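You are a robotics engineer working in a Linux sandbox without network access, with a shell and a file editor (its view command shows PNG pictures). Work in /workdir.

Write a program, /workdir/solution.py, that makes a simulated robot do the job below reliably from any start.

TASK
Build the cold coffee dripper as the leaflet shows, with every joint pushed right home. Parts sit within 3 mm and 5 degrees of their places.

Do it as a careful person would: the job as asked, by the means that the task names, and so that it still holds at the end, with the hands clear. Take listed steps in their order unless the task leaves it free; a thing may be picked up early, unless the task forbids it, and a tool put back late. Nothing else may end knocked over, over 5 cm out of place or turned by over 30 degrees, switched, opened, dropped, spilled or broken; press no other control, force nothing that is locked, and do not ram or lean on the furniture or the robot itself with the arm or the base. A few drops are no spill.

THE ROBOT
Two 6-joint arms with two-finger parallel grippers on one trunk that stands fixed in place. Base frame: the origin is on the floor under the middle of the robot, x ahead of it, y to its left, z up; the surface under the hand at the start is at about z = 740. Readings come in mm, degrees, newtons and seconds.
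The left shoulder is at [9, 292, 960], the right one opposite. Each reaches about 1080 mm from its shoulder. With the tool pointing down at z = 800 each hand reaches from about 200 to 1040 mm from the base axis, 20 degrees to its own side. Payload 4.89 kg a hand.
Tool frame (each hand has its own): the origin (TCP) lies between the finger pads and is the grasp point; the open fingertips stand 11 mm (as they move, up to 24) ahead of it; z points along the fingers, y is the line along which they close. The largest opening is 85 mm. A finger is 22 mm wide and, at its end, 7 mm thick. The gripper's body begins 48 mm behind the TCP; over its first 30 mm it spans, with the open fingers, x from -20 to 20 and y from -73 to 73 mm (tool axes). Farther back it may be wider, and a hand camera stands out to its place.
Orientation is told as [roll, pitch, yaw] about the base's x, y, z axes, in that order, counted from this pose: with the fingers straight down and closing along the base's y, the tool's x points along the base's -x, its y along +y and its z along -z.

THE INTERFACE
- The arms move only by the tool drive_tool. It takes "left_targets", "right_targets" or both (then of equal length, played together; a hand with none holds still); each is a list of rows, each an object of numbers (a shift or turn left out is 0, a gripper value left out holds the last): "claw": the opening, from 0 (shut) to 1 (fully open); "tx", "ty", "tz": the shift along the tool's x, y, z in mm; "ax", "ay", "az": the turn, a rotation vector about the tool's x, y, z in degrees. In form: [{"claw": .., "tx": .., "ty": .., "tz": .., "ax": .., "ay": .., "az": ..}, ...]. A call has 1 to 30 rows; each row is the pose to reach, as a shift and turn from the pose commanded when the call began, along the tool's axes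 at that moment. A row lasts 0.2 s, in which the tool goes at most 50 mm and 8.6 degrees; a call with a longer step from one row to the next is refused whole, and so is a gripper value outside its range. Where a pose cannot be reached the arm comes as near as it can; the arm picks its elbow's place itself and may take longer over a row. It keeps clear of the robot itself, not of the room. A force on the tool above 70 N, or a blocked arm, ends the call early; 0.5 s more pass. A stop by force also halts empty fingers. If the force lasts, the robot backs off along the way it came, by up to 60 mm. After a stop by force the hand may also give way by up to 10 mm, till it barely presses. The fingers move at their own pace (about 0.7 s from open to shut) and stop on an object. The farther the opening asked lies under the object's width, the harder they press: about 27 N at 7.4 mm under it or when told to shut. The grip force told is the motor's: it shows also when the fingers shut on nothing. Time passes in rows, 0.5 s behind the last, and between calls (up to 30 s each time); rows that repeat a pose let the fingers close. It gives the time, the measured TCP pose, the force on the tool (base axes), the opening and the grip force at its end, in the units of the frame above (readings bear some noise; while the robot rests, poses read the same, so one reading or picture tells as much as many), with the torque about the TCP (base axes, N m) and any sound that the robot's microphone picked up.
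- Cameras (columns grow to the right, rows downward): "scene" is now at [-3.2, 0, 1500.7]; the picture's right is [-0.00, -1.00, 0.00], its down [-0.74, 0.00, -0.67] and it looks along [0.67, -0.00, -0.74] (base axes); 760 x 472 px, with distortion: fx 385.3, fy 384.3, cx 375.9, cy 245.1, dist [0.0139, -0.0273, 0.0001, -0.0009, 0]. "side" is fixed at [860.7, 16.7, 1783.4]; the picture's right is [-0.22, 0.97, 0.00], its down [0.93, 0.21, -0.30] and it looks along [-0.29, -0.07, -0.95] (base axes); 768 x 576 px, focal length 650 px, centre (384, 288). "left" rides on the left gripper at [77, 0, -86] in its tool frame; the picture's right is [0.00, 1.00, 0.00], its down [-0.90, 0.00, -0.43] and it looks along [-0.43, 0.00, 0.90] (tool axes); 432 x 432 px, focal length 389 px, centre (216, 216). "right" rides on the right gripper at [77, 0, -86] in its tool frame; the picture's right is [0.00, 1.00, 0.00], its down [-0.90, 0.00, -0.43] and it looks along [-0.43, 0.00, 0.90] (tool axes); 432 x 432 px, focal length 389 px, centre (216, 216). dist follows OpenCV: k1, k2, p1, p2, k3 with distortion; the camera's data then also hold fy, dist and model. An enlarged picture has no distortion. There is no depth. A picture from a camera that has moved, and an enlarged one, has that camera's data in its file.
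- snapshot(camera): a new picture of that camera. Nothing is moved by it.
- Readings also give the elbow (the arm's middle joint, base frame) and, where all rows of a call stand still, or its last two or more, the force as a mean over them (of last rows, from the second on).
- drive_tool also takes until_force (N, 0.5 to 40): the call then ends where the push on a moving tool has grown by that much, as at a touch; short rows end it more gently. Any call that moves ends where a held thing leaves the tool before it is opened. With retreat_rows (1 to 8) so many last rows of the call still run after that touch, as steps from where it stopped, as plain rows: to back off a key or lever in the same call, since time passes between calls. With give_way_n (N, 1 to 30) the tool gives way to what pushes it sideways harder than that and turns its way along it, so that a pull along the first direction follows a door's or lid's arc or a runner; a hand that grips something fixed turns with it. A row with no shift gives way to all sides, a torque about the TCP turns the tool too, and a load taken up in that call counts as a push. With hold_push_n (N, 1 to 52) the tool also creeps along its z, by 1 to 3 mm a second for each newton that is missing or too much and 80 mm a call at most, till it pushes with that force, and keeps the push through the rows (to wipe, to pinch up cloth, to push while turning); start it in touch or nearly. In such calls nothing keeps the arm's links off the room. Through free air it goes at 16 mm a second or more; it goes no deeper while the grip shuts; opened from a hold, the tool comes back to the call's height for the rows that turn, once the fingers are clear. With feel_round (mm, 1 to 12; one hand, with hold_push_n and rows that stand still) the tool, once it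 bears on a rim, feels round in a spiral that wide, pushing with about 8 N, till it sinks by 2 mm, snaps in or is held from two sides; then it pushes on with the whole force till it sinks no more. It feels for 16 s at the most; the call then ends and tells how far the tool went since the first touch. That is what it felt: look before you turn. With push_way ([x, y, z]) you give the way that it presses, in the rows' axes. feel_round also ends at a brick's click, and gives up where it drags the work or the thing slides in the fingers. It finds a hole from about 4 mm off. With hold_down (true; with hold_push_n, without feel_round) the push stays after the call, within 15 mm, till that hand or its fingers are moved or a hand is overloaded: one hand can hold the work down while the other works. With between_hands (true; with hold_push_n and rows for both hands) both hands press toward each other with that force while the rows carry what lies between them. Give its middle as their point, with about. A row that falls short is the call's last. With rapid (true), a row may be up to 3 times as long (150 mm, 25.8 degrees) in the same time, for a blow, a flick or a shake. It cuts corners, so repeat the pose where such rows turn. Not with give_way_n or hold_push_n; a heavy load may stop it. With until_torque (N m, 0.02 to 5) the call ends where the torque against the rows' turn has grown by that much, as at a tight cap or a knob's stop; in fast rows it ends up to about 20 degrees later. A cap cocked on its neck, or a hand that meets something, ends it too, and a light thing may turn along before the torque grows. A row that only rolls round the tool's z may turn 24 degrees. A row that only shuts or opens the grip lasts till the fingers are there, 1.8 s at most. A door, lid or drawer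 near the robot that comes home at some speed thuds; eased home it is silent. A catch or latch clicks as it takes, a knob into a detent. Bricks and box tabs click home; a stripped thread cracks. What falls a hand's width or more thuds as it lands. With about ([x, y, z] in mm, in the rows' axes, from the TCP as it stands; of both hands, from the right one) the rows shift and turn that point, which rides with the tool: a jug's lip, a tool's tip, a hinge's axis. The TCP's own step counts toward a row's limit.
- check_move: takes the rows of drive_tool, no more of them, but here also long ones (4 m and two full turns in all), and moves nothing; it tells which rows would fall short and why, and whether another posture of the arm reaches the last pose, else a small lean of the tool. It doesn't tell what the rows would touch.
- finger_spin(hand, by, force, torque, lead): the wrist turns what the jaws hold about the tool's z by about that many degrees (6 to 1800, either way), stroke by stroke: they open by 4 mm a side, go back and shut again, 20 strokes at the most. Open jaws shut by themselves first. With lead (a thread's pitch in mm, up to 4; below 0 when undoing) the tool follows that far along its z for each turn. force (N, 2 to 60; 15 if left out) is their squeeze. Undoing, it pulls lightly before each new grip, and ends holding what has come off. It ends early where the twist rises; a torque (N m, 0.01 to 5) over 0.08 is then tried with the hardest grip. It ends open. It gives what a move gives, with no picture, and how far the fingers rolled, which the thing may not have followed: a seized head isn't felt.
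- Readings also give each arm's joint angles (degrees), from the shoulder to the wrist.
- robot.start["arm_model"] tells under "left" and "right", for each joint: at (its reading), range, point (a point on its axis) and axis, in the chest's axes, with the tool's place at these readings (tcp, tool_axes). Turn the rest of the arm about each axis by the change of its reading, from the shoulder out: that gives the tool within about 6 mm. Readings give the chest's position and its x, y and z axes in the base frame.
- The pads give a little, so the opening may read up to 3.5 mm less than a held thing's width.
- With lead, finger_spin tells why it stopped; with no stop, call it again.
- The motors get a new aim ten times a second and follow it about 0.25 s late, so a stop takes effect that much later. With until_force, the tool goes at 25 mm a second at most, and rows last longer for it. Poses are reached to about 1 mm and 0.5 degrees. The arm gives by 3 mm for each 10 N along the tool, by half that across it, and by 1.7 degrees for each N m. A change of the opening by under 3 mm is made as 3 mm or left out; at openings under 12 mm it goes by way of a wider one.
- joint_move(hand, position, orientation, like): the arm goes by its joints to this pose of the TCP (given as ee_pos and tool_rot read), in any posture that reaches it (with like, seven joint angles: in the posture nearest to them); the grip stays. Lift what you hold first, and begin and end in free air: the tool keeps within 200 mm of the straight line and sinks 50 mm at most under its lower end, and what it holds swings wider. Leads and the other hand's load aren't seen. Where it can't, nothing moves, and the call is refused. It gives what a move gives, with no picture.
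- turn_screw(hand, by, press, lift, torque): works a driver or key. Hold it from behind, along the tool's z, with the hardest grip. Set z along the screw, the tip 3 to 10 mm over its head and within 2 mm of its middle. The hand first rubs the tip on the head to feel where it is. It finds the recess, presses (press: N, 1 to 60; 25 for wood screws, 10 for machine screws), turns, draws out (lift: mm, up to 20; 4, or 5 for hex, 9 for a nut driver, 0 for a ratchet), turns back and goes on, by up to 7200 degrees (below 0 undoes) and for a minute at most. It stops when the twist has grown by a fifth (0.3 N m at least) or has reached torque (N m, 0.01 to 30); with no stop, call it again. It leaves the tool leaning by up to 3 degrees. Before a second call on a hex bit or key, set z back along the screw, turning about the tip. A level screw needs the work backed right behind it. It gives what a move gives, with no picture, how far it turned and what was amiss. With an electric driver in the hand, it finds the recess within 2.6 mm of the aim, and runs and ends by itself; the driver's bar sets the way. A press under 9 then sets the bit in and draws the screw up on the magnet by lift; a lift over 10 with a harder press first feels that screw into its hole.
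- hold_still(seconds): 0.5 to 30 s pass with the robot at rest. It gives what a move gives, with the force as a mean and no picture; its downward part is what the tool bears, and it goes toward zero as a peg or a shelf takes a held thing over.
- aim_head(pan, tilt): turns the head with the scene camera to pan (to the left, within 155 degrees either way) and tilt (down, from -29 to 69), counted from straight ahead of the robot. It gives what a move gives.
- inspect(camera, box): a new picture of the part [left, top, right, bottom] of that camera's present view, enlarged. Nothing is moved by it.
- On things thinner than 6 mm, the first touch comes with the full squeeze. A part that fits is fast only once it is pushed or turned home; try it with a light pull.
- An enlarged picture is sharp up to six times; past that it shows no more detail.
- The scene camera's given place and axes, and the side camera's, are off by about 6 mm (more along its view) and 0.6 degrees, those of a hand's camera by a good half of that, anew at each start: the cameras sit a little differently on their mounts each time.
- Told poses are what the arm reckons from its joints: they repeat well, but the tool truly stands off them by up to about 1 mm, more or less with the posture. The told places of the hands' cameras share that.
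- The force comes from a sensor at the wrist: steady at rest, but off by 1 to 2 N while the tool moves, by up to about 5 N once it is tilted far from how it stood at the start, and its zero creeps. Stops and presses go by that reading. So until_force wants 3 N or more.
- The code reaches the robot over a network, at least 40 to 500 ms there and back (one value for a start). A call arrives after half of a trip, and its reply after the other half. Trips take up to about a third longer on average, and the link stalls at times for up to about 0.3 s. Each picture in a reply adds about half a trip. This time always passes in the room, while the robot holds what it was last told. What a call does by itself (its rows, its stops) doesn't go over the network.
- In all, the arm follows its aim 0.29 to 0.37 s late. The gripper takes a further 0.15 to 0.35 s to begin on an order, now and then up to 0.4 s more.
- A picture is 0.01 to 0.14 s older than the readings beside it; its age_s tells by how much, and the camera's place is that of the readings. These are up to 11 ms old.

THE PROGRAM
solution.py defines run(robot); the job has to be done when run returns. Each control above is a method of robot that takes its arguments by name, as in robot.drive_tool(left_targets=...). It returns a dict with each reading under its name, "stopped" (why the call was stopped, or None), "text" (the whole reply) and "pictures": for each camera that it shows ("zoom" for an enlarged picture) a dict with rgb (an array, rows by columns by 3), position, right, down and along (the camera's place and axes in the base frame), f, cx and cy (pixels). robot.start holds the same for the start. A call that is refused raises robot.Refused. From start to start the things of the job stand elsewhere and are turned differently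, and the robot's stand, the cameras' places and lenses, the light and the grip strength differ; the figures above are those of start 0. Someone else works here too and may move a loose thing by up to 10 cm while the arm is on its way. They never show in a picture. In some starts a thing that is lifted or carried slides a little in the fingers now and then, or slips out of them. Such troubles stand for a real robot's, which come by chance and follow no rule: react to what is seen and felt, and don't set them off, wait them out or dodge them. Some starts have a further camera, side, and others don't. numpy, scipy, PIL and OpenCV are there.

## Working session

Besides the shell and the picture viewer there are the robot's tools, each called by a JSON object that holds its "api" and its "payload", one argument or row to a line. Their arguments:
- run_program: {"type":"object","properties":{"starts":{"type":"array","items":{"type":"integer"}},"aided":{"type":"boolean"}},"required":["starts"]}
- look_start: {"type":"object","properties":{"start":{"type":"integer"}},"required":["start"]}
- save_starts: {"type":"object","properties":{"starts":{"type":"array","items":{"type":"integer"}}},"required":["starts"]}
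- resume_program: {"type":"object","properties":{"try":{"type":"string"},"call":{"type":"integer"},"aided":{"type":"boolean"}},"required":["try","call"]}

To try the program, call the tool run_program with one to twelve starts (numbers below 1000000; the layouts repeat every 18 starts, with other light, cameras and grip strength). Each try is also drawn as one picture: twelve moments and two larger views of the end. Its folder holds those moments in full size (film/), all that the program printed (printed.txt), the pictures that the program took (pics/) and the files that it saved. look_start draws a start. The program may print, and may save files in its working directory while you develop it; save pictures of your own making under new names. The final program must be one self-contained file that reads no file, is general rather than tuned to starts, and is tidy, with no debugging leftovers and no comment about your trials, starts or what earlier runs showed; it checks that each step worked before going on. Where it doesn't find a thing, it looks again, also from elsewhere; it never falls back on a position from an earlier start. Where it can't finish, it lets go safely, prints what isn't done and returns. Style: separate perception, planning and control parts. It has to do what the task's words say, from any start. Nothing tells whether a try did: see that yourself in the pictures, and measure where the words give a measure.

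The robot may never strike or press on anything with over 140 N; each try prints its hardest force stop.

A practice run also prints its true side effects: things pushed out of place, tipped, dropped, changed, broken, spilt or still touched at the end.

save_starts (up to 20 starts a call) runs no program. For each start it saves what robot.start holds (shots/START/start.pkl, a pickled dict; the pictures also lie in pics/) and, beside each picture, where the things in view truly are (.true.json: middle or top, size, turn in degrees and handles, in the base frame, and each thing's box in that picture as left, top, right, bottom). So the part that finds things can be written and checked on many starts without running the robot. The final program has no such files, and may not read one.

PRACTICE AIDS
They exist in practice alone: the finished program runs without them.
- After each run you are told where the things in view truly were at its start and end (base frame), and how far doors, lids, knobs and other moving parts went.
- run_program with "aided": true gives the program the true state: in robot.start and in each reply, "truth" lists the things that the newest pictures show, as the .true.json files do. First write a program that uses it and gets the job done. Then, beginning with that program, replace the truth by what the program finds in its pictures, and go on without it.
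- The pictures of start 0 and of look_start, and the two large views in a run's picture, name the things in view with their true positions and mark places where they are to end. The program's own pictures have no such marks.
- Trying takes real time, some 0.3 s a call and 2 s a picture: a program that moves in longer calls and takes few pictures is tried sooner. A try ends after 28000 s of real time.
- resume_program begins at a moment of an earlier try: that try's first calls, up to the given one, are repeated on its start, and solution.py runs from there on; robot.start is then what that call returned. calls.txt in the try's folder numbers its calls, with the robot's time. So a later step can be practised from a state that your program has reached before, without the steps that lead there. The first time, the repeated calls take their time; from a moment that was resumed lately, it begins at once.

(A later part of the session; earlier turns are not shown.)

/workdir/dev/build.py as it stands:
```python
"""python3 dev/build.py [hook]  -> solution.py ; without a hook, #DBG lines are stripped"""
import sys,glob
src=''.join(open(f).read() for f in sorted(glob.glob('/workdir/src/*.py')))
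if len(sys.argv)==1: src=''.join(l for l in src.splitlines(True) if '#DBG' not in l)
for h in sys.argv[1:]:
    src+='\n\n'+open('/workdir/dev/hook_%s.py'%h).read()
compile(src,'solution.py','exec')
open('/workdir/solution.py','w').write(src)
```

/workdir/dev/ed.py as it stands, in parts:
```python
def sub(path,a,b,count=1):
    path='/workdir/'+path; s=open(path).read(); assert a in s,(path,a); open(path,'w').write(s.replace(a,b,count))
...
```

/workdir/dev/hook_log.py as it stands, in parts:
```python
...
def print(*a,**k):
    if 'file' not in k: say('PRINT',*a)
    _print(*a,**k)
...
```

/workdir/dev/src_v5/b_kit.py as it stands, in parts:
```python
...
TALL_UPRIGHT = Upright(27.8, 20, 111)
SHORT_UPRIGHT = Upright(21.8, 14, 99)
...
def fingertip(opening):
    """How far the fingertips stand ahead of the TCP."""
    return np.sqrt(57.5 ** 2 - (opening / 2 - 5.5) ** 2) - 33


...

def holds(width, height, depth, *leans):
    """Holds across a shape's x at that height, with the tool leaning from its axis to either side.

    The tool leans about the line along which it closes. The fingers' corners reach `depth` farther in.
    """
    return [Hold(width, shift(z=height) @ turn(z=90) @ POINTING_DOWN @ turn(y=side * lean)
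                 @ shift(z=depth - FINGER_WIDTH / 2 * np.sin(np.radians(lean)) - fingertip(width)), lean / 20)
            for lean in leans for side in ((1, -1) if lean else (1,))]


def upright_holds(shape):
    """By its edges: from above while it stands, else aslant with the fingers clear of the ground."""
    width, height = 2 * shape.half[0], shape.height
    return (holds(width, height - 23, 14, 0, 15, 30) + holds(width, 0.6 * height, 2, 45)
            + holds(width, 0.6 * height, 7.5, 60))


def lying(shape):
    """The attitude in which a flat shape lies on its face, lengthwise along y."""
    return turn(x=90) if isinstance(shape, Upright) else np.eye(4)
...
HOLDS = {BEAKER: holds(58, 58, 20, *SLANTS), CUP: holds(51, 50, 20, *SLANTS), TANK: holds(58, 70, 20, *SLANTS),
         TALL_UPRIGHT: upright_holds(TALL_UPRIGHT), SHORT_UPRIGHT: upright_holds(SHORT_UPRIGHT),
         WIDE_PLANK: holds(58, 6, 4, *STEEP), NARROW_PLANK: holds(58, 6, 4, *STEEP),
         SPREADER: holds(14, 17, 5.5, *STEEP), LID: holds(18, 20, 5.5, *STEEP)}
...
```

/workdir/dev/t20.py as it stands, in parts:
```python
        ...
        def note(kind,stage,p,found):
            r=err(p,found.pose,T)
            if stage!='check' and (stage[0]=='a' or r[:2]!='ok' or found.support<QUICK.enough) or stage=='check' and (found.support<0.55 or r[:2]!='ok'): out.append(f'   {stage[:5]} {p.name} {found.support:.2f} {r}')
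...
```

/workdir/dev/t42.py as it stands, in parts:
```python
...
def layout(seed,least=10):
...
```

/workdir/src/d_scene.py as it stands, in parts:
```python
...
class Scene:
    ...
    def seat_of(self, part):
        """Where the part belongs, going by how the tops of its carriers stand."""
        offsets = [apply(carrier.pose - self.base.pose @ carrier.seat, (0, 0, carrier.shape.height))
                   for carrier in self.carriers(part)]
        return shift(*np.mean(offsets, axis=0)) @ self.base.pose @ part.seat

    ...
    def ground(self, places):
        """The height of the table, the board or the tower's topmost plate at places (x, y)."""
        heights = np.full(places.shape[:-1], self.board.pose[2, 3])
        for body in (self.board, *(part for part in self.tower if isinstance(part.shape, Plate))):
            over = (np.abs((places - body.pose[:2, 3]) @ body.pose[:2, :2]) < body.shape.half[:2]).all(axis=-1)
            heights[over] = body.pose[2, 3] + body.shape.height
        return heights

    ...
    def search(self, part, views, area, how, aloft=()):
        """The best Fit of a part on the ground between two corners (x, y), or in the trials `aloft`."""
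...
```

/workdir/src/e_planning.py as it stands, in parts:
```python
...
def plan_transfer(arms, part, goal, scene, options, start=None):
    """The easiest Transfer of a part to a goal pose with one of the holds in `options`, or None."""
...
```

```bash
cd /workdir && cp -r src dev/src_v6 && python3 - <<'E'
import sys; sys.path.insert(0,'dev')
from ed import *
sub('src/b_kit.py','''    """By its edges: from above while it stands, else aslant with the fingers clear of the ground."""
    width, height = 2 * shape.half[0], shape.height
    return (holds(width, height - 23, 14, 0, 15, 30) + holds(width, 0.6 * height, 2, 45)
            + holds(width, 0.6 * height, 7.5, 60))
''','''    """By its edges: from above while it stands, else aslant with the fingers clear of the ground.

    Where a tall neighbour leaves no room for that, by its upper tenon.
    """
    width, height = 2 * shape.half[0], shape.height
    return (holds(width, height - 23, 14, 0, 15, 30) + holds(width, 0.6 * height, 2, 45)
            + holds(width, 0.6 * height, 7.5, 60) + holds(2 * shape.half_tenon, height - 6, 4, 0, cost=2.5))
''',1)
sub('src/b_kit.py','def holds(width, height, depth, *leans):','def holds(width, height, depth, *leans, cost=0.0):',1)
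sub('src/b_kit.py','- fingertip(width)), lean / 20)','- fingertip(width)), cost + lean / 20)',1)
E
awk 'length>120' src/*.py; cat > dev/t43.py <<'E'
exec(open('/workdir/dev/t42.py').read().split("if __name__")[0])
import re
seeds=[int(l.split()[0]) for f in('a.txt','b.txt') for l in open('/workdir/'+f) if re.search(r'(NONE|cost [\d.]+) (left|right) short',l)]
for seed in seeds[int(sys.argv[1])::2]:
    s=layout(seed); out=[]
    for p in s.loose:
        seat=s.seat_of(p)
        if p.shape is SHORT_UPRIGHT:
            t=plan_transfer(arms,p,seat,s,HOLDS[p.shape]); out.append(t and f'{t.cost:.1f} w{t.width:.0f} o{t.opening:.0f}')
        p.pose=seat; p.mounted=True
    print(seed,out,flush=True)
E
export OMP_NUM_THREADS=1 OPENBLAS_NUM_THREADS=1; (python3 dev/t43.py 0 > /tmp/o0.txt &); python3 dev/t43.py 1 > /tmp/o1.txt; sleep 5; cat /tmp/o0.txt /tmp/o1.txt
```

```text
6 ['2.7 w44 o71', '5.2 w28 o55']
17 ['2.9 w44 o71', '5.7 w28 o55']
35 ['5.5 w28 o55', '2.6 w44 o71']
47 ['5.8 w28 o55', '2.8 w44 o71']
51 ['2.9 w44 o71', '5.7 w28 o55']
85 ['2.4 w44 o71', '4.9 w28 o55']
95 ['5.4 w28 o55', '2.7 w44 o71']
103 ['5.3 w28 o55', '2.5 w44 o71']
120 ['2.9 w44 o71', '5.6 w28 o55']
141 ['3.2 w44 o71', '5.3 w28 o55']
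1003 ['2.5 w44 o71', '5.0 w28 o55']
1021 ['5.4 w28 o55', '2.6 w44 o71']
1023 ['2.7 w44 o71', '5.3 w28 o55']
1028 ['5.7 w28 o55', '2.9 w44 o71']
1052 ['2.6 w44 o71', '5.0 w28 o55']
1068 ['5.9 w28 o55', '2.8 w44 o71']
1075 ['6.1 w28 o55', '2.9 w44 o71']
1094 ['5.3 w28 o55', '2.7 w44 o71']
1109 ['5.3 w28 o55', '3.4 w44 o71']
1144 ['5.7 w28 o55', '2.9 w44 o71']
10 ['5.5 w28 o55', '3.0 w44 o71']
31 ['5.7 w28 o55', '2.9 w44 o71']
37 ['5.6 w28 o55', '2.7 w44 o71']
50 ['6.0 w28 o55', '2.9 w44 o71']
63 ['2.8 w44 o71', '5.2 w28 o55']
94 ['3.4 w44 o71', '5.3 w28 o55']
96 ['5.7 w28 o55', '2.8 w44 o71']
109 ['2.8 w44 o71', '5.3 w28 o55']
129 ['5.2 w28 o55', '2.6 w44 o71']
148 ['2.9 w44 o71', '5.5 w28 o55']
1008 ['5.3 w28 o55', '3.0 w44 o71']
1022 ['2.5 w44 o71', '4.9 w28 o55']
1025 ['5.5 w28 o55', '2.8 w44 o71']
1033 ['6.2 w28 o55', '3.0 w44 o71']
1056 ['2.9 w44 o71', '5.7 w28 o55']
1072 ['5.5 w28 o55', '5.5 w28 o55']
1077 ['5.4 w28 o55', '2.9 w44 o71']
1105 ['2.8 w44 o71', '5.3 w28 o55']
1112 ['2.8 w44 o71', '5.6 w28 o55']
1154 ['4.9 w44 o56', '5.4 w28 o55']
```

```bash
cd /workdir && cat > dev/hook_tenon.py <<'E'
for _s in (TALL_UPRIGHT,SHORT_UPRIGHT): HOLDS[_s][-1].cost=-2
E
python3 dev/build.py log tenon
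```

```text
(no output)
```

{"api": "run_program", "payload": {
  "starts": [132,129,118,131],
  "aided": true
}}

```text
start 132: the program ran to its end; ended at 1139 s after 512 calls; force stops 0; side effects: none; picture: runs/030_start132/film.png
truly, at the start (base frame, mm): dripper base middle [485.0, -97.0, 761.0], turned -87.0 degrees; coffee beaker middle [396.0, 58.0, 786.0], turned -81.0 degrees; tall upright middle [443.0, 151.0, 807.0], turned -87.0 degrees; tall upright middle [440.0, 221.0, 807.0], turned -87.0 degrees; wide plank middle [620.0, 27.0, 756.0], turned -92.0 degrees; short upright middle [466.0, -348.0, 801.0], turned -87.0 degrees; short upright middle [469.0, -418.0, 801.0], turned -87.0 degrees; narrow plank middle [474.0, -251.0, 756.0], turned 178.0 degrees; filter cup middle [521.0, 182.0, 782.0], turned -12.0 degrees; drip spreader middle [682.0, -431.0, 762.0], turned 146.0 degrees; drip tank middle [401.0, -348.0, 792.0], turned -88.0 degrees; drip tank lid middle [367.0, -105.0, 763.0], turned -2.0 degrees; coffee dripper parts board middle [515.0, -96.0, 756.0], turned -87.0 degrees; coffee dripper leaflet middle [844.0, -19.0, 873.0], turned -100.0 degrees
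truly, at the end (base frame, mm): dripper base middle [485.0, -97.0, 761.0], turned -87.0 degrees; coffee beaker middle [486.0, -97.0, 802.0], turned -89.0 degrees; tall upright middle [488.0, -159.0, 816.0], turned -88.0 degrees; tall upright middle [483.0, -35.0, 816.0], turned -87.0 degrees; wide plank middle [486.0, -97.0, 866.0], turned -87.0 degrees; short upright middle [484.0, -55.0, 910.0], turned -88.0 degrees; short upright middle [488.0, -139.0, 910.0], turned -87.0 degrees; narrow plank middle [486.0, -96.0, 954.0], turned -87.0 degrees; filter cup middle [486.0, -97.0, 883.0], turned -45.0 degrees; drip spreader middle [486.0, -97.0, 921.0], turned 179.0 degrees; drip tank middle [486.0, -96.0, 983.0], turned -56.0 degrees; drip tank lid middle [486.0, -96.0, 1032.0], turned -13.0 degrees
The dripper is built.

start 129: the program ran to its end; ended at 968 s after 490 calls; force stops 0; side effects: none; picture: runs/030_start129/film.png
truly, at the start (base frame, mm): dripper base middle [649.0, -4.0, 761.0], turned -94.0 degrees; coffee beaker middle [626.0, 193.0, 786.0], turned -16.0 degrees; tall upright middle [635.0, 248.0, 807.0], turned -94.0 degrees; tall upright middle [639.0, 318.0, 807.0], turned -94.0 degrees; wide plank middle [783.0, 142.0, 756.0], turned -74.0 degrees; short upright middle [604.0, -251.0, 801.0], turned -94.0 degrees; short upright middle [600.0, -321.0, 801.0], turned -94.0 degrees; narrow plank middle [786.0, -72.0, 756.0], turned 146.0 degrees; filter cup middle [546.0, 279.0, 782.0], turned 29.0 degrees; drip spreader middle [815.0, -235.0, 762.0], turned 127.0 degrees; drip tank middle [811.0, -320.0, 792.0], turned 2.0 degrees; drip tank lid middle [503.0, -124.0, 761.0], turned -144.0 degrees; coffee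 dripper parts board middle [679.0, -6.0, 756.0], turned -94.0 degrees
truly, at the end (base frame, mm): dripper base middle [650.0, -4.0, 761.0], turned -94.0 degrees; coffee beaker middle [650.0, -4.0, 802.0], turned -32.0 degrees; tall upright middle [646.0, -65.0, 816.0], turned -93.0 degrees; tall upright middle [654.0, 58.0, 816.0], turned -94.0 degrees; wide plank middle [650.0, -3.0, 866.0], turned -94.0 degrees; short upright middle [653.0, 39.0, 910.0], turned -93.0 degrees; short upright middle [648.0, -45.0, 910.0], turned -93.0 degrees; narrow plank middle [651.0, -3.0, 954.0], turned 87.0 degrees; filter cup middle [651.0, -3.0, 883.0], turned 0.0 degrees; drip spreader middle [651.0, -3.0, 921.0], turned 143.0 degrees; drip tank middle [651.0, -3.0, 983.0], turned 30.0 degrees; drip tank lid middle [651.0, -2.0, 1032.0], turned -146.0 degrees
The dripper is built.

start 118: the program ran to its end; ended at 1173 s after 499 calls; force stops 0; side effects: none; picture: runs/030_start118/film.png
truly, at the start (base frame, mm): dripper base middle [693.0, 16.0, 761.0], turned -89.0 degrees; coffee beaker middle [571.0, 219.0, 786.0], turned -12.0 degrees; tall upright middle [660.0, 266.0, 807.0], turned -89.0 degrees; tall upright middle [659.0, 336.0, 807.0], turned -89.0 degrees; wide plank middle [856.0, 184.0, 756.0], turned 107.0 degrees; short upright middle [665.0, -234.0, 801.0], turned -89.0 degrees; short upright middle [666.0, -304.0, 801.0], turned -89.0 degrees; narrow plank middle [841.0, -41.0, 756.0], turned -14.0 degrees; filter cup middle [639.0, 480.0, 765.0], turned -178.0 degrees; drip spreader middle [581.0, -220.0, 762.0], turned 117.0 degrees; drip tank middle [751.0, -270.0, 792.0], turned 113.0 degrees; drip tank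 lid middle [575.0, 83.0, 763.0], turned -124.0 degrees; coffee dripper parts board middle [723.0, 16.0, 756.0], turned -89.0 degrees
truly, at the end (base frame, mm): dripper base middle [694.0, 16.0, 761.0], turned -89.0 degrees; coffee beaker middle [694.0, 16.0, 802.0], turned -34.0 degrees; tall upright middle [694.0, -46.0, 816.0], turned -90.0 degrees; tall upright middle [693.0, 78.0, 816.0], turned -89.0 degrees; wide plank middle [694.0, 16.0, 866.0], turned 91.0 degrees; short upright middle [693.0, 58.0, 910.0], turned -89.0 degrees; short upright middle [695.0, -26.0, 910.0], turned -89.0 degrees; narrow plank middle [694.0, 16.0, 954.0], turned -89.0 degrees; filter cup middle [694.0, 16.0, 883.0], turned 34.0 degrees; drip spreader middle [694.0, 16.0, 921.0], turned 135.0 degrees; drip tank middle [694.0, 16.0, 983.0], turned 139.0 degrees; drip tank lid middle [694.0, 16.0, 1032.0], turned -118.0 degrees
The dripper is built.

start 131: the program ran to its end; ended at 1312 s after 640 calls; force stops 0; side effects: none; picture: runs/030_start131/film.png
truly, at the start (base frame, mm): dripper base middle [696.0, 85.0, 761.0], turned -93.0 degrees; coffee beaker middle [572.0, 49.0, 786.0], turned 168.0 degrees; tall upright middle [680.0, 336.0, 807.0], turned -93.0 degrees; tall upright middle [684.0, 406.0, 807.0], turned -93.0 degrees; wide plank middle [860.0, 242.0, 756.0], turned 75.0 degrees; short upright middle [652.0, -163.0, 801.0], turned -93.0 degrees; short upright middle [648.0, -233.0, 801.0], turned -93.0 degrees; narrow plank middle [828.0, -12.0, 756.0], turned 140.0 degrees; filter cup middle [754.0, 393.0, 782.0], turned -102.0 degrees; drip spreader middle [732.0, -232.0, 762.0], turned 60.0 degrees; drip tank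 middle [840.0, -160.0, 792.0], turned 146.0 degrees; drip tank lid middle [863.0, 102.0, 763.0], turned 151.0 degrees; coffee dripper parts board middle [726.0, 83.0, 756.0], turned -93.0 degrees
truly, at the end (base frame, mm): dripper base middle [697.0, 85.0, 761.0], turned -93.0 degrees; coffee beaker middle [697.0, 84.0, 802.0], turned -179.0 degrees; tall upright middle [694.0, 23.0, 816.0], turned -93.0 degrees; tall upright middle [701.0, 146.0, 816.0], turned -93.0 degrees; wide plank middle [697.0, 84.0, 866.0], turned 87.0 degrees; short upright middle [700.0, 126.0, 910.0], turned -93.0 degrees; short upright middle [695.0, 42.0, 910.0], turned 86.0 degrees; narrow plank middle [698.0, 84.0, 954.0], turned 87.0 degrees; filter cup middle [697.0, 84.0, 883.0], turned -127.0 degrees; drip spreader middle [698.0, 84.0, 921.0], turned 73.0 degrees; drip tank middle [698.0, 84.0, 983.0], turned 163.0 degrees; drip tank lid middle [698.0, 84.0, 1032.0], turned 149.0 degrees
Trouble with the left short upright: it slipped out of the fingers.
Trouble with the right short upright: it slipped out of the fingers.
Trouble with the right short upright: it slipped out of the fingers.
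The dripper is built.
```

```bash
cd /workdir && grep "upright\|SOUND\|slip" runs/030_start131/log.txt | sed -n '28,110p' | cut -c1-190; echo ======; grep "short upright\|measure tank" runs/030_start132/log.txt | cut -c1-190
```

```text
 352.8 c165 felt left tall upright off [ 0.2 -0.2 -0.5] [0.2 0.  0.1] F [-0.7 -0.4  1.4] w 0.0 | 
 355.2 c166 pressed left tall upright off [ 0.  -0.3 -0.8] [-0.4 -0.   0.1] F [-10.7   3.4  47.7] w 0.0 | 
 366.4 c173 tower left tall upright 0.91 off [ 0.   0.1  0.4  0.   0.1 -0. ] at [699.  146.6 816.1] tilt 0.1 err [-1.  -0.4  0.1] true tilt 0
 617.2 c298 measure left short upright 0.94 at [ 652.2 -163.3  800.9] tilt 0.1 err [ 0.2 -0.3 -0.1] true tilt 0 moved [ 0.3 -0.2  0.1]
 617.2 c298 plan left short upright L cost 1.8 lean 0 w 28 tooltilt 0 open 55
 630.7 c303 recheck left short upright 0.84 at [ 651.4 -163.3  800.9] tilt 0.1 err [-0.6 -0.3 -0.1] true tilt 0 moved [-0.8  0.1 -0. ]
 635.7 c306 recheck left short upright 0.86 at [ 651.6 -163.1  800.8] tilt 0.1 err [-0.4 -0.1 -0.2] true tilt 0 moved [ 0.2  0.3 -0. ]
 637.5 c307 gripped left short upright 27.9 38.6 [-0.6  0.   0.8]
 645.7 c310 slip at [ 699.6  127.8 1022.5] w 0.0 F [-0.8 -0.5  0.5]
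 645.7 c310 PRINT Trouble with the left short upright: it slipped out of the fingers.
 677.2 c331 find check left short upright 0.72 at [697.7 126.9 912.6] tilt 0.8 err [ 0.7 -0.1 -4.4] true tilt 4
 677.2 c331 find check right short upright 0.92 at [ 648.4 -233.3  800.8] tilt 0.5 err [ 0.4 -0.3 -0.2] true tilt 0
 689.0 c336 measure left short upright 0.91 at [696.1 126.4 917.5] tilt 4.1 err [-0.9 -0.6  0.5] true tilt 4 moved [1.4 0.4 5. ]
 695.2 c340 tower left short upright 0.88 off [-0.1  0.1  7.3  0.5 -3.6  0.9] at [695.7 126.2 916.8] tilt 3.7 err [-1.3 -0.8 -0.2] true tilt 4
 701.3 c344 tower left short upright 0.85 off [-0.2  0.2  7.   0.4 -3.4  1. ] at [695.9 126.6 916.4] tilt 3.4 err [-1.1 -0.4 -0.6] true tilt 4
 701.3 c344 plan left short upright L cost 1.1 lean 0 w 28 tooltilt 3 open 55
 707.6 c347 recheck left short upright 0.91 at [696.2 126.7 916.4] tilt 3.6 err [-0.8 -0.3 -0.6] true tilt 4 moved [0.5 0.2 0. ]
 712.4 c350 recheck left short upright 0.90 at [696.3 126.9 916.4] tilt 3.7 err [-0.7 -0.1 -0.6] true tilt 4 moved [0.2 0.3 0. ]
 714.2 c351 gripped left short upright 27.9 38.6 [-0.8  0.5  0.6]
 716.6 c352 hover left short upright off [ 0.1 -0.   7.1] [ 0.1 -0.  -0.2] F [-1.6  0.8  0.2] w 27.9 | 
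 719.0 c353 push left short upright off [ 0.5 -0.4 -2.1] [ 0.4  0.2 -0.1] F [-3.9  1.7 22.1] w 27.9 | 
 731.8 c360 tower left short upright 0.88 off [0.  0.2 0.5 0.1 0.2 0.5] at [699.3 126.  909.7] tilt 0.2 err [-0.7  0.  -0.3] true tilt 0
 742.2 c364 felt left short upright off [ 0.  -0.2 -0.6] [ 0.   0.1 -0.1] F [-0.9 -0.1  1.7] w 0.0 | 
 744.5 c365 pressed left short upright off [ 0.4 -0.5 -1.3] [-0.9  0.  -0.1] F [-5.5  2.2 48.6] w 0.0 | 
 755.9 c372 tower left short upright 0.89 off [ 0.  -0.5  0.5 -0.3  0.1 -0.7] at [699.2 125.5 909.8] tilt 0.3 err [-0.8 -0.5 -0.2] true tilt 0
 769.2 c377 measure right short upright 0.93 at [ 647.9 -233.1  800.7] tilt 0.1 err [-0.1 -0.1 -0.3] true tilt 0 moved [-0.9  0.2 -0.1]
 769.2 c377 plan right short upright R cost 1.1 lean 0 w 28 tooltilt 0 open 55
 773.5 c380 recheck right short upright 0.91 at [ 648.2 -233.2  800.7] tilt 0.0 err [ 0.2 -0.2 -0.3] true tilt 0 moved [ 0.4  0.1 -0. ]
 778.5 c383 recheck right short upright 0.89 at [ 647.8 -232.9  800.8] tilt 0.1 err [-0.2  0.1 -0.2] true tilt 0 moved [-0.4  0.2  0.1]
 780.4 c384 gripped right short upright 27.9 39.2 [ 0.4 -0.3  1. ]
 784.2 c386 slip at [ 647.6 -233.   899.4] w 0.0 F [ 0.2 -0.9  0.8]
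 784.2 c386 PRINT Trouble with the right short upright: it slipped out of the fingers.
 816.2 c407 find check right short upright 0.92 at [ 648.7 -233.   800.4] tilt 0.4 err [ 0.7  0.  -0.6] true tilt 0
 824.2 c411 measure right short upright 0.95 at [ 648.2 -232.7  800.7] tilt 0.1 err [ 0.2  0.3 -0.3] true tilt 0 moved [-0.8  0.4  0.4]
 824.2 c411 plan right short upright R cost 1.1 lean 0 w 28 tooltilt 0 open 55
 828.7 c414 recheck right short upright 0.86 at [ 648.2 -232.7  800.7] tilt 0.1 err [ 0.2  0.3 -0.3] true tilt 0 moved [ 0.1  0.  -0. ]
 833.7 c417 recheck right short upright 0.91 at [ 648.2 -232.6  800.8] tilt 0.1 err [ 0.2  0.4 -0.2] true tilt 0 moved [0.  0.1 0. ]
 835.5 c418 gripped right short upright 27.9 38.8 [-0.1  0.4  0.9]
 839.8 c420 SOUND ['heard: thud']
 842.0 c421 slip at [ 661.7 -152.5 1073.3] w 0.0 F [-0.3  0.1  0.4]
 842.0 c421 PRINT Trouble with the right short upright: it slipped out of the fingers.
 874.9 c443 find check right short upright 0.10 at [ 646.4 -233.   800.1] tilt 0.2 err [ 3.4 69.  45.1] true tilt 90
 881.9 c447 measure right short upright 0.66 at [ 644.9 -283.8  754.2] tilt 90.0 err [ 1.9 18.2 -0.8] true tilt 90 moved [  -8.9 -100.4    2.9]
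 898.9 c451 measure right short upright 0.93 at [ 642.8 -301.6  754.7] tilt 90.3 err [-0.2  0.4 -0.3] true tilt 90 moved [ -2.2 -17.8   0.1]
 917.0 c455 measure right short upright 0.90 at [ 642.7 -301.7  754.9] tilt 90.2 err [-0.3  0.3 -0.1] true tilt 90 moved [-0.2 -0.1 -0.6]
 917.0 c455 plan right short upright R cost 7.9 lean 45 w 44 tooltilt 45 open 71
 926.9 c459 recheck right short upright 0.93 at [ 642.8 -301.4  755.3] tilt 90.2 err [-0.2  0.6  0.3] true tilt 90 moved [ 0.3  0.3 -0. ]
 931.8 c462 recheck right short upright 0.93 at [ 642.6 -301.   755.3] tilt 90.3 err [-0.4  1.   0.3] true tilt 90 moved [-0.2  0.4  0.1]
 934.2 c463 gripped right short upright 43.9 38.3 [ 1.2 -0.5 -1.3]
 944.0 c467 held right short upright w 43.9 sup 0.88 slid [-0.8  0.2  0.7 -0.1  0.9 -0. ]
 946.2 c468 hover right short upright off [-0.  -0.3 25.8] [-0.   0.1  0.3] F [-0.4  0.7  4.1] w 43.9 | 
 949.2 c469 touch right short upright off [-0.2 -0.2  8.3] [-0.   0.2  0.3] F [0.2 1.5 0.3] w 43.9 | 
 951.6 c470 push right short upright off [-0.5 -0.6  0.2] [-0.1 -0.8 -0.3] F [-2.3  0.3 22.6] w 43.9 | 
 963.0 c477 tower right short upright 0.93 off [ 0.2  0.4  0.5  1.8 -0.2  0.1] at [694.8  41.3 910. ] tilt 1.8 err [-0.2  0.3  0. ] true tilt 178
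 963.0 c477 plan right short upright L cost 1.2 lean 0 w 28 tooltilt 2 open 55
 978.3 c482 recheck right short upright 0.91 at [694.5  41.  910. ] tilt 1.8 err [-0.5  0.   0. ] true tilt 178 moved [-0.3 -0.3 -0. ]
 984.2 c485 recheck right short upright 0.84 at [694.4  41.  910. ] tilt 1.8 err [-0.6  0.  -0. ] true tilt 178 moved [-0.1  0.  -0. ]
 986.2 c486 gripped right short upright 27.9 38.9 [ 0.  -0.7  0.4]
 988.0 c487 hover right short upright off [-0.3 -0.4  0.7] [-0.3 -0.   0. ] F [-0.4  0.   0.2] w 27.9 | 
 990.4 c488 push right short upright off [-0.1 -0.8 -2.1] [-0.5 -0.3  0. ] F [-2.9  1.  22.9] w 27.9 | 
1002.0 c495 tower right short upright 0.82 off [-0.1  0.1  0.2  0.1  0.  -1.5] at [694.2  42.1 909.8] tilt 0.1 err [-0.8  0.1 -0.2] true tilt 180
1012.5 c499 felt right short upright off [ 0.   0.  -0.8] [-0.1  0.  -0.3] F [-0.5 -0.1  1.4] w 0.0 | 
1014.9 c500 pressed right short upright off [ 0.3 -0.8 -1.3] [-1.  -0.3 -0.2] F [-3.8  1.1 47.7] w 0.0 | 
1026.3 c507 tower right short upright 0.82 off [-0.1 -0.   0.2  0.2  0.1 -1.4] at [694.5  41.7 909.6] tilt 0.2 err [-0.5 -0.3 -0.4] true tilt 180
1305.0 c638 final right tall upright 0.87 off 0.5 at [693.5  22.6 815.1] tilt 0.1 err [-0.5 -0.4 -0.9] true tilt 0
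1305.0 c638 final left tall upright 0.82 off 1.5 at [700.  146.3 816.8] tilt 0.3 err [-1.   0.3  0.8] true tilt 0
1305.0 c638 final left short upright 0.84 off 0.9 at [699.2 126.  908.9] tilt 0.1 err [-0.8  0.  -1.1] true tilt 0
1305.0 c638 final right short upright 0.78 off 1.2 at [695.2  42.6 908.8] tilt 0.6 err [ 0.2  0.6 -1.2] true tilt 180
======
 120.0 c60 find check left short upright 0.83 at [ 465.2 -348.   800.8] tilt 0.1 err [-0.8 -0.  -0.2] true tilt 0
 120.0 c60 find check right short upright 0.89 at [ 468.1 -417.7  800.8] tilt 0.1 err [-0.9  0.3 -0.2] true tilt 0
 158.9 c64 measure tank 0.80 at [ 400.8 -348.   791.8] tilt 0.2 err [-0.2 -0.  -0.2] true tilt 0 moved [ 0.4 -0.2  0. ]
 667.4 c297 measure left short upright 0.90 at [ 466.1 -348.1  801.1] tilt 0.1 err [ 0.1 -0.1  0.1] true tilt 0 moved [ 0.9 -0.1  0.4]
 667.4 c297 plan left short upright R cost 0.5 lean 0 w 28 tooltilt 0 open 55
 680.1 c301 recheck left short upright 0.85 at [ 465.5 -348.2  801.1] tilt 0.1 err [-0.5 -0.2  0.1] true tilt 0 moved [-0.7 -0.  -0. ]
 685.6 c304 recheck left short upright 0.86 at [ 466.1 -347.9  801.1] tilt 0.1 err [0.1 0.1 0.1] true tilt 0 moved [ 0.6  0.3 -0.1]
 688.5 c305 gripped left short upright 28.0 34.2 [ 0.1 -0.1  0.6]
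 695.1 c308 held left short upright w 28.0 sup 0.91 slid [-0.1 -0.   0.   0.  -0.   0. ]
 697.6 c309 hover left short upright off [ 0.3 -0.1 25.8] [-0.1 -0.1 -0.3] F [0.1 0.3 0.2] w 28.0 | 
 700.9 c310 touch left short upright off [0.3 0.1 7.3] [-0.1 -0.1 -0.3] F [ 0.2  0.2 -2. ] w 28.0 | 
 703.5 c311 push left short upright off [ 0.4  1.  -1.2] [ 0.3 -0.3  0.3] F [-1.   0.1 18. ] w 28.0 | 
 716.5 c318 tower left short upright 0.84 off [ 0.2  0.7 -0.3  0.1 -0.1 -1.4] at [483.5 -55.  909.4] tilt 0.1 err [-0.5  0.  -0.6] true tilt 0
 726.5 c322 felt left short upright off [ 0.3  0.4 -0.1] [-0.1  0.1 -0.2] F [0.2 0.4 1.4] w 0.0 | 
 729.0 c323 pressed left short upright off [ 0.7  1.2 -0.7] [ 0.6 -0.2 -0.1] F [-3.9 -1.3 47.5] w 0.0 | 
 741.3 c330 tower left short upright 0.81 off [ 0.3  0.8 -0.2  0.2 -0.1 -1.5] at [483.7 -54.9 909.7] tilt 0.3 err [-0.3  0.1 -0.3] true tilt 0
 750.6 c334 measure right short upright 0.91 at [ 469.1 -417.9  800.7] tilt 0.0 err [ 0.1  0.1 -0.3] true tilt 0 moved [ 0.9 -0.2 -0.2]
 750.6 c334 plan right short upright R cost 0.4 lean 0 w 28 tooltilt 0 open 55
 757.6 c337 recheck right short upright 0.85 at [ 469.  -418.   800.7] tilt 0.1 err [-0.  -0.  -0.3] true tilt 0 moved [-0.2 -0.1 -0. ]
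 763.1 c340 recheck right short upright 0.89 at [ 469.  -417.5  800.7] tilt 0.1 err [ 0.   0.5 -0.3] true tilt 0 moved [ 0.   0.4 -0. ]
 765.3 c341 gripped right short upright 28.0 35.6 [0.5 0.1 0.3]
 771.5 c344 held right short upright w 28.0 sup 0.87 slid [-0.   0.1  0.  -0.1 -0.  -0. ]
 774.0 c345 hover right short upright off [-0.4  0.4 25.7] [ 0.3  0.  -0.2] F [0.3 0.2 0.4] w 28.0 | 
 777.5 c346 touch right short upright off [-0.2 -0.1  5.3] [ 0.3  0.  -0.2] F [ 0.3  0.8 -1.1] w 28.0 | 
 780.0 c347 push right short upright off [ 0.3  0.7 -1.4] [ 0.5 -0.1 -0.3] F [-0.4 -0.8 19.6] w 28.0 | 
 793.0 c354 tower right short upright 0.90 off [-0.4 -0.1  0.2 -0.1  0.3  0.1] at [ 486.9 -139.5  909.9] tilt 0.3 err [-1.1 -0.5 -0.1] true tilt 0
 802.9 c358 felt right short upright off [ 0.1  0.  -0.7] [ 0.1  0.1 -0.1] F [0.1 0.7 1.7] w 0.0 | 
 805.5 c359 pressed right short upright off [ 1.   0.5 -1.2] [ 0.8 -0.1 -0.2] F [-5.2 -0.8 48.4] w 0.0 | 
 817.5 c366 tower right short upright 0.89 off [-0.2  0.   0.4 -0.   0.2  0. ] at [ 487.3 -139.2  909.9] tilt 0.2 err [-0.7 -0.2 -0.1] true tilt 0
 967.0 c436 measure tank 0.81 at [ 401.2 -348.1  791.9] tilt 0.2 err [ 0.2 -0.1 -0.1] true tilt 0 moved [ 0.2  0.1 -0.1]
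1133.3 c511 final left short upright 0.74 off 0.9 at [484.1 -54.4 909.1] tilt 0.7 err [ 0.1  0.6 -0.9] true tilt 0
1133.3 c511 final right short upright 0.80 off 2.2 at [ 488.1 -137.7  910.3] tilt 0.2 err [0.1 1.3 0.3] true tilt 0
```

```bash
cd /workdir && python3 dev/build.py && awk 'length>120' solution.py | wc -l && grep -c "note(\|DBG\|pickle\|open(" solution.py; diff dev/solution_clean_v6.py solution.py; cp solution.py dev/solution_clean_v7.py
```

```text
0
0
393c393
< def holds(width, height, depth, *leans):
---
> def holds(width, height, depth, *leans, cost=0.0):
399c399
<                  @ shift(z=depth - FINGER_WIDTH / 2 * np.sin(np.radians(lean)) - fingertip(width)), lean / 20)
---
>                  @ shift(z=depth - FINGER_WIDTH / 2 * np.sin(np.radians(lean)) - fingertip(width)), cost + lean / 20)
404c404,407
<     """By its edges: from above while it stands, else aslant with the fingers clear of the ground."""
---
>     """By its edges: from above while it stands, else aslant with the fingers clear of the ground.
> 
>     Where a tall neighbour leaves no room for that, by its upper tenon.
>     """
407c410
<             + holds(width, 0.6 * height, 7.5, 60))
---
>             + holds(width, 0.6 * height, 7.5, 60) + holds(2 * shape.half_tenon, height - 6, 4, 0, cost=2.5))
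```

{"api": "run_program", "payload": {
  "starts": [145,146,147,148,149,150,151,152,153]
}}

```text
start 145: the program ran to its end; ended at 2151 s after 918 calls; force stops 0; side effects: none; picture: runs/031_start145/film.png
truly, at the start (base frame, mm): dripper base middle [543.0, 97.0, 761.0], turned -89.0 degrees; coffee beaker middle [441.0, 155.0, 786.0], turned 18.0 degrees; tall upright middle [511.0, 346.0, 807.0], turned -89.0 degrees; tall upright middle [510.0, 416.0, 807.0], turned -89.0 degrees; wide plank middle [637.0, 283.0, 756.0], turned 146.0 degrees; short upright middle [516.0, -154.0, 801.0], turned -89.0 degrees; short upright middle [516.0, -224.0, 801.0], turned -89.0 degrees; narrow plank middle [640.0, -55.0, 756.0], turned 179.0 degrees; filter cup middle [693.0, 439.0, 775.0], turned 154.0 degrees; drip spreader middle [636.0, -224.0, 762.0], turned -108.0 degrees; drip tank middle [707.0, -147.0, 792.0], turned -96.0 degrees; drip tank lid middle [408.0, -113.0, 762.0], turned -82.0 degrees; coffee dripper leaflet middle [892.0, 166.0, 873.0], turned -94.0 degrees; coffee dripper parts board middle [573.0, 97.0, 756.0], turned -89.0 degrees
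truly, at the end (base frame, mm): dripper base middle [552.0, 103.0, 761.0], turned -87.0 degrees; coffee beaker middle [553.0, 102.0, 802.0], turned 15.0 degrees; tall upright middle [555.0, 41.0, 816.0], turned -87.0 degrees; tall upright middle [549.0, 165.0, 816.0], turned -87.0 degrees; wide plank middle [553.0, 103.0, 866.0], turned 93.0 degrees; short upright middle [551.0, 145.0, 910.0], turned -87.0 degrees; short upright middle [555.0, 61.0, 910.0], turned -87.0 degrees; narrow plank middle [553.0, 103.0, 954.0], turned -87.0 degrees; filter cup middle [553.0, 103.0, 883.0], turned 37.0 degrees; drip spreader middle [553.0, 103.0, 921.0], turned -81.0 degrees; drip tank middle [553.0, 103.0, 983.0], turned -31.0 degrees; drip tank lid middle [553.0, 103.0, 1032.0], turned -109.0 degrees
Trouble with the left tall upright: it slipped out of the fingers.
Trouble with the narrow plank: it slipped out of the fingers.
Trouble with the narrow plank: it slipped out of the fingers.
Trouble with the narrow plank: it slipped out of the fingers.
Trouble with the narrow plank: it does not go into its seat.
Trouble with the narrow plank: it cannot be made out in the fingers.
Trouble with the tank: it slipped out of the fingers.
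The dripper is built.

start 146: the program ran to its end; ended at 1039 s after 497 calls; force stops 0; side effects: none; picture: runs/031_start146/film.png
truly, at the start (base frame, mm): dripper base middle [543.0, -59.0, 761.0], turned -89.0 degrees; coffee beaker middle [394.0, 142.0, 783.0], turned 124.0 degrees; tall upright middle [507.0, 190.0, 807.0], turned -89.0 degrees; tall upright middle [506.0, 260.0, 807.0], turned -89.0 degrees; wide plank middle [717.0, 70.0, 756.0], turned 99.0 degrees; short upright middle [519.0, -310.0, 801.0], turned -89.0 degrees; short upright middle [520.0, -380.0, 801.0], turned -89.0 degrees; narrow plank middle [692.0, -125.0, 756.0], turned -75.0 degrees; filter cup middle [526.0, 327.0, 782.0], turned -115.0 degrees; drip spreader middle [725.0, -305.0, 762.0], turned 88.0 degrees; drip tank middle [604.0, -268.0, 792.0], turned 145.0 degrees; drip tank lid middle [405.0, -224.0, 760.0], turned -16.0 degrees; coffee dripper parts board middle [573.0, -59.0, 756.0], turned -89.0 degrees
truly, at the end (base frame, mm): dripper base middle [544.0, -60.0, 761.0], turned -89.0 degrees; coffee beaker middle [544.0, -60.0, 802.0], turned 125.0 degrees; tall upright middle [545.0, -121.0, 816.0], turned -89.0 degrees; tall upright middle [543.0, 3.0, 816.0], turned -89.0 degrees; wide plank middle [544.0, -59.0, 866.0], turned 91.0 degrees; short upright middle [544.0, -17.0, 910.0], turned -88.0 degrees; short upright middle [546.0, -101.0, 910.0], turned -89.0 degrees; narrow plank middle [545.0, -59.0, 954.0], turned -89.0 degrees; filter cup middle [545.0, -59.0, 883.0], turned -153.0 degrees; drip spreader middle [545.0, -59.0, 921.0], turned 113.0 degrees; drip tank middle [545.0, -59.0, 983.0], turned 164.0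 degrees; drip tank lid middle [545.0, -58.0, 1032.0], turned 0.0 degrees
The dripper is built.

start 147: the program ran to its end; ended at 1263 s after 580 calls; force stops 0; side effects: none; picture: runs/031_start147/film.png
truly, at the start (base frame, mm): dripper base middle [649.0, -4.0, 761.0], turned -94.0 degrees; coffee beaker middle [626.0, 193.0, 786.0], turned -16.0 degrees; tall upright middle [635.0, 248.0, 807.0], turned -94.0 degrees; tall upright middle [639.0, 318.0, 807.0], turned -94.0 degrees; wide plank middle [783.0, 142.0, 756.0], turned -74.0 degrees; short upright middle [604.0, -251.0, 801.0], turned -94.0 degrees; short upright middle [600.0, -321.0, 801.0], turned -94.0 degrees; narrow plank middle [786.0, -72.0, 756.0], turned 146.0 degrees; filter cup middle [546.0, 279.0, 782.0], turned 29.0 degrees; drip spreader middle [815.0, -235.0, 762.0], turned 127.0 degrees; drip tank middle [811.0, -320.0, 792.0], turned 2.0 degrees; drip tank lid middle [503.0, -124.0, 761.0], turned -144.0 degrees; coffee dripper parts board middle [679.0, -6.0, 756.0], turned -94.0 degrees
truly, at the end (base frame, mm): dripper base middle [650.0, -4.0, 761.0], turned -94.0 degrees; coffee beaker middle [650.0, -4.0, 802.0], turned -32.0 degrees; tall upright middle [646.0, -65.0, 816.0], turned -93.0 degrees; tall upright middle [654.0, 58.0, 816.0], turned -94.0 degrees; wide plank middle [650.0, -3.0, 866.0], turned -94.0 degrees; short upright middle [653.0, 39.0, 910.0], turned -93.0 degrees; short upright middle [648.0, -45.0, 910.0], turned -93.0 degrees; narrow plank middle [651.0, -3.0, 954.0], turned 87.0 degrees; filter cup middle [651.0, -3.0, 883.0], turned -1.0 degrees; drip spreader middle [651.0, -3.0, 921.0], turned 143.0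 degrees; drip tank middle [651.0, -3.0, 983.0], turned 30.0 degrees; drip tank lid middle [651.0, -3.0, 1032.0], turned -151.0 degrees
Trouble with the wide plank: it slipped out of the fingers.
Trouble with the lid: it slipped out of the fingers.
The dripper is built.

start 148: the program ran to its end; ended at 1167 s after 516 calls; force stops 0; side effects: none; picture: runs/031_start148/film.png
truly, at the start (base frame, mm): dripper base middle [541.0, 49.0, 761.0], turned -88.0 degrees; coffee beaker middle [432.0, 44.0, 786.0], turned 4.0 degrees; tall upright middle [502.0, 298.0, 807.0], turned -88.0 degrees; tall upright middle [499.0, 368.0, 807.0], turned -88.0 degrees; wide plank middle [475.0, 230.0, 756.0], turned 168.0 degrees; short upright middle [519.0, -202.0, 801.0], turned -88.0 degrees; short upright middle [522.0, -272.0, 801.0], turned -88.0 degrees; narrow plank middle [690.0, -38.0, 756.0], turned 167.0 degrees; filter cup middle [741.0, 311.0, 769.0], turned 87.0 degrees; drip spreader middle [446.0, -251.0, 762.0], turned -46.0 degrees; drip tank middle [557.0, -152.0, 778.0], turned 73.0 degrees; drip tank lid middle [674.0, -294.0, 763.0], turned -1.0 degrees; coffee dripper parts board middle [571.0, 50.0, 756.0], turned -88.0 degrees; coffee dripper leaflet middle [909.0, 35.0, 873.0], turned -91.0 degrees
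truly, at the end (base frame, mm): dripper base middle [541.0, 49.0, 761.0], turned -88.0 degrees; coffee beaker middle [542.0, 49.0, 802.0], turned 13.0 degrees; tall upright middle [544.0, -13.0, 816.0], turned -88.0 degrees; tall upright middle [539.0, 111.0, 816.0], turned -88.0 degrees; wide plank middle [542.0, 49.0, 866.0], turned 92.0 degrees; short upright middle [540.0, 91.0, 910.0], turned -88.0 degrees; short upright middle [543.0, 8.0, 910.0], turned -89.0 degrees; narrow plank middle [542.0, 50.0, 954.0], turned 92.0 degrees; filter cup middle [542.0, 49.0, 883.0], turned 103.0 degrees; drip spreader middle [542.0, 49.0, 921.0], turned -22.0 degrees; drip tank middle [542.0, 50.0, 983.0], turned -30.0 degrees; drip tank lid middle [542.0, 50.0, 1032.0], turned 36.0 degrees
The dripper is built.

start 149: the program ran to its end; ended at 1123 s after 503 calls; force stops 0; side effects: none; picture: runs/031_start149/film.png
truly, at the start (base frame, mm): dripper base middle [696.0, 85.0, 761.0], turned -93.0 degrees; coffee beaker middle [572.0, 49.0, 786.0], turned 168.0 degrees; tall upright middle [680.0, 336.0, 807.0], turned -93.0 degrees; tall upright middle [684.0, 406.0, 807.0], turned -93.0 degrees; wide plank middle [860.0, 242.0, 756.0], turned 75.0 degrees; short upright middle [652.0, -163.0, 801.0], turned -93.0 degrees; short upright middle [648.0, -233.0, 801.0], turned -93.0 degrees; narrow plank middle [828.0, -12.0, 756.0], turned 140.0 degrees; filter cup middle [754.0, 393.0, 782.0], turned -102.0 degrees; drip spreader middle [732.0, -232.0, 762.0], turned 60.0 degrees; drip tank middle [840.0, -160.0, 792.0], turned 146.0 degrees; drip tank lid middle [863.0, 102.0, 763.0], turned 151.0 degrees; coffee dripper parts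 board middle [726.0, 83.0, 756.0], turned -93.0 degrees
truly, at the end (base frame, mm): dripper base middle [697.0, 84.0, 761.0], turned -93.0 degrees; coffee beaker middle [697.0, 84.0, 802.0], turned 179.0 degrees; tall upright middle [694.0, 22.0, 816.0], turned -93.0 degrees; tall upright middle [701.0, 146.0, 816.0], turned -93.0 degrees; wide plank middle [697.0, 84.0, 866.0], turned 87.0 degrees; short upright middle [700.0, 126.0, 910.0], turned -93.0 degrees; short upright middle [695.0, 42.0, 910.0], turned -93.0 degrees; narrow plank middle [698.0, 84.0, 954.0], turned 87.0 degrees; filter cup middle [698.0, 84.0, 883.0], turned -135.0 degrees; drip spreader middle [698.0, 84.0, 921.0], turned 80.0 degrees; drip tank middle [698.0, 84.0, 983.0], turned 172.0 degrees; drip tank lid middle [698.0, 84.0, 1032.0], turned 150.0 degrees
The dripper is built.

start 150: the program ran to its end; ended at 1247 s after 521 calls; force stops 0; side effects: none; picture: runs/031_start150/film.png
truly, at the start (base frame, mm): dripper base middle [485.0, -97.0, 761.0], turned -87.0 degrees; coffee beaker middle [396.0, 58.0, 786.0], turned -81.0 degrees; tall upright middle [443.0, 151.0, 807.0], turned -87.0 degrees; tall upright middle [440.0, 221.0, 807.0], turned -87.0 degrees; wide plank middle [620.0, 27.0, 756.0], turned -92.0 degrees; short upright middle [466.0, -348.0, 801.0], turned -87.0 degrees; short upright middle [469.0, -418.0, 801.0], turned -87.0 degrees; narrow plank middle [474.0, -251.0, 756.0], turned 178.0 degrees; filter cup middle [521.0, 182.0, 782.0], turned -12.0 degrees; drip spreader middle [682.0, -431.0, 762.0], turned 146.0 degrees; drip tank middle [401.0, -348.0, 792.0], turned -88.0 degrees; drip tank lid middle [367.0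, -105.0, 763.0], turned -2.0 degrees; coffee dripper parts board middle [515.0, -96.0, 756.0], turned -87.0 degrees; coffee dripper leaflet middle [844.0, -19.0, 873.0], turned -100.0 degrees
truly, at the end (base frame, mm): dripper base middle [485.0, -97.0, 761.0], turned -87.0 degrees; coffee beaker middle [486.0, -98.0, 802.0], turned -84.0 degrees; tall upright middle [488.0, -159.0, 816.0], turned -87.0 degrees; tall upright middle [483.0, -35.0, 816.0], turned -87.0 degrees; wide plank middle [486.0, -97.0, 866.0], turned -87.0 degrees; short upright middle [484.0, -55.0, 910.0], turned -87.0 degrees; short upright middle [488.0, -139.0, 910.0], turned -87.0 degrees; narrow plank middle [486.0, -97.0, 954.0], turned -87.0 degrees; filter cup middle [486.0, -97.0, 883.0], turned -42.0 degrees; drip spreader middle [486.0, -97.0, 921.0], turned -177.0 degrees; drip tank middle [486.0, -97.0, 983.0], turned -52.0 degrees; drip tank lid middle [487.0, -97.0, 1032.0], turned 0.0 degrees
The dripper is built.

start 151: the program ran to its end; ended at 983 s after 492 calls; force stops 0; side effects: none; picture: runs/031_start151/film.png
truly, at the start (base frame, mm): dripper base middle [585.0, -43.0, 761.0], turned -90.0 degrees; coffee beaker middle [584.0, 136.0, 786.0], turned -139.0 degrees; tall upright middle [554.0, 207.0, 807.0], turned -90.0 degrees; tall upright middle [553.0, 277.0, 807.0], turned -90.0 degrees; wide plank middle [718.0, 8.0, 756.0], turned -109.0 degrees; short upright middle [557.0, -293.0, 801.0], turned -90.0 degrees; short upright middle [558.0, -363.0, 801.0], turned -90.0 degrees; narrow plank middle [736.0, -165.0, 756.0], turned -21.0 degrees; filter cup middle [536.0, 416.0, 765.0], turned -177.0 degrees; drip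 spreader middle [743.0, -378.0, 762.0], turned 104.0 degrees; drip tank middle [743.0, -296.0, 792.0], turned 1.0 degrees; drip tank lid middle [558.0, -216.0, 763.0], turned -48.0 degrees; coffee dripper parts board middle [615.0, -43.0, 756.0], turned -90.0 degrees
truly, at the end (base frame, mm): dripper base middle [586.0, -43.0, 761.0], turned -90.0 degrees; coffee beaker middle [587.0, -43.0, 802.0], turned -159.0 degrees; tall upright middle [587.0, -105.0, 816.0], turned -90.0 degrees; tall upright middle [586.0, 19.0, 816.0], turned -89.0 degrees; wide plank middle [587.0, -42.0, 866.0], turned -90.0 degrees; short upright middle [587.0, 0.0, 910.0], turned -89.0 degrees; short upright middle [587.0, -84.0, 910.0], turned -90.0 degrees; narrow plank middle [587.0, -42.0, 954.0], turned -90.0 degrees; filter cup middle [587.0, -42.0, 883.0], turned 147.0 degrees; drip spreader middle [587.0, -42.0, 921.0], turned 142.0 degrees; drip tank middle [587.0, -42.0, 983.0], turned 27.0 degrees; drip tank lid middle [587.0, -42.0, 1032.0], turned -30.0 degrees
The dripper is built.

start 152: the program ran to its end; ended at 1009 s after 495 calls; force stops 0; side effects: none; picture: runs/031_start152/film.png
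truly, at the start (base frame, mm): dripper base middle [597.0, 71.0, 761.0], turned -92.0 degrees; coffee beaker middle [578.0, 260.0, 786.0], turned 148.0 degrees; tall upright middle [575.0, 321.0, 807.0], turned -92.0 degrees; tall upright middle [576.0, 392.0, 807.0], turned -91.0 degrees; wide plank middle [725.0, 167.0, 756.0], turned -92.0 degrees; short upright middle [560.0, -178.0, 801.0], turned -92.0 degrees; short upright middle [558.0, -248.0, 801.0], turned -92.0 degrees; narrow plank middle [728.0, -61.0, 756.0], turned 24.0 degrees; filter cup middle [638.0, 364.0, 779.0], turned -138.0 degrees; drip spreader middle [467.0, -163.0, 762.0], turned -115.0 degrees; drip tank middle [739.0, -247.0, 792.0], turned 33.0 degrees; drip tank lid middle [459.0, 78.0, 761.0], turned 166.0 degrees; coffee dripper parts board middle [627.0, 70.0, 756.0], turned -92.0 degrees
truly, at the end (base frame, mm): dripper base middle [598.0, 71.0, 761.0], turned -92.0 degrees; coffee beaker middle [599.0, 70.0, 802.0], turned 136.0 degrees; tall upright middle [597.0, 9.0, 816.0], turned -92.0 degrees; tall upright middle [600.0, 133.0, 816.0], turned -92.0 degrees; wide plank middle [599.0, 71.0, 866.0], turned -92.0 degrees; short upright middle [600.0, 113.0, 910.0], turned -91.0 degrees; short upright middle [598.0, 29.0, 910.0], turned -91.0 degrees; narrow plank middle [599.0, 71.0, 954.0], turned 88.0 degrees; filter cup middle [599.0, 71.0, 883.0], turned 148.0 degrees; drip spreader middle [599.0, 71.0, 921.0], turned -96.0 degrees; drip tank middle [599.0, 71.0, 983.0], turned 58.0 degrees; drip tank lid middle [599.0, 71.0, 1032.0], turned -178.0 degrees
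The dripper is built.

start 153: the program ran to its end; ended at 1018 s after 498 calls; force stops 0; side effects: none; picture: runs/031_start153/film.png
truly, at the start (base frame, mm): dripper base middle [639.0, 65.0, 761.0], turned -88.0 degrees; coffee beaker middle [543.0, 246.0, 786.0], turned 79.0 degrees; tall upright middle [601.0, 314.0, 807.0], turned -88.0 degrees; tall upright middle [599.0, 383.0, 807.0], turned -88.0 degrees; wide plank middle [761.0, 169.0, 756.0], turned -88.0 degrees; short upright middle [618.0, -186.0, 801.0], turned -88.0 degrees; short upright middle [620.0, -256.0, 801.0], turned -88.0 degrees; narrow plank middle [506.0, -74.0, 754.0], turned -87.0 degrees; filter cup middle [707.0, 389.0, 782.0], turned 163.0 degrees; drip spreader middle [796.0, -174.0, 762.0], turned 59.0 degrees; drip tank middle [653.0, -123.0, 778.0], turned -113.0 degrees; drip tank lid middle [789.0, 3.0, 763.0], turned -109.0 degrees; coffee dripper parts board middle [669.0, 66.0, 756.0], turned -88.0 degrees; coffee dripper leaflet middle [990.0, 56.0, 873.0], turned -99.0 degrees
truly, at the end (base frame, mm): dripper base middle [640.0, 65.0, 761.0], turned -88.0 degrees; coffee beaker middle [641.0, 64.0, 802.0], turned 68.0 degrees; tall upright middle [643.0, 3.0, 816.0], turned -88.0 degrees; tall upright middle [638.0, 127.0, 816.0], turned -88.0 degrees; wide plank middle [641.0, 65.0, 866.0], turned -88.0 degrees; short upright middle [639.0, 107.0, 910.0], turned -88.0 degrees; short upright middle [642.0, 23.0, 910.0], turned -88.0 degrees; narrow plank middle [641.0, 65.0, 954.0], turned -88.0 degrees; filter cup middle [641.0, 65.0, 883.0], turned 137.0 degrees; drip spreader middle [641.0, 65.0, 921.0], turned 78.0 degrees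; drip tank middle [641.0, 65.0, 983.0], turned 171.0 degrees; drip tank lid middle [641.0, 65.0, 1032.0], turned -94.0 degrees
The dripper is built.
```

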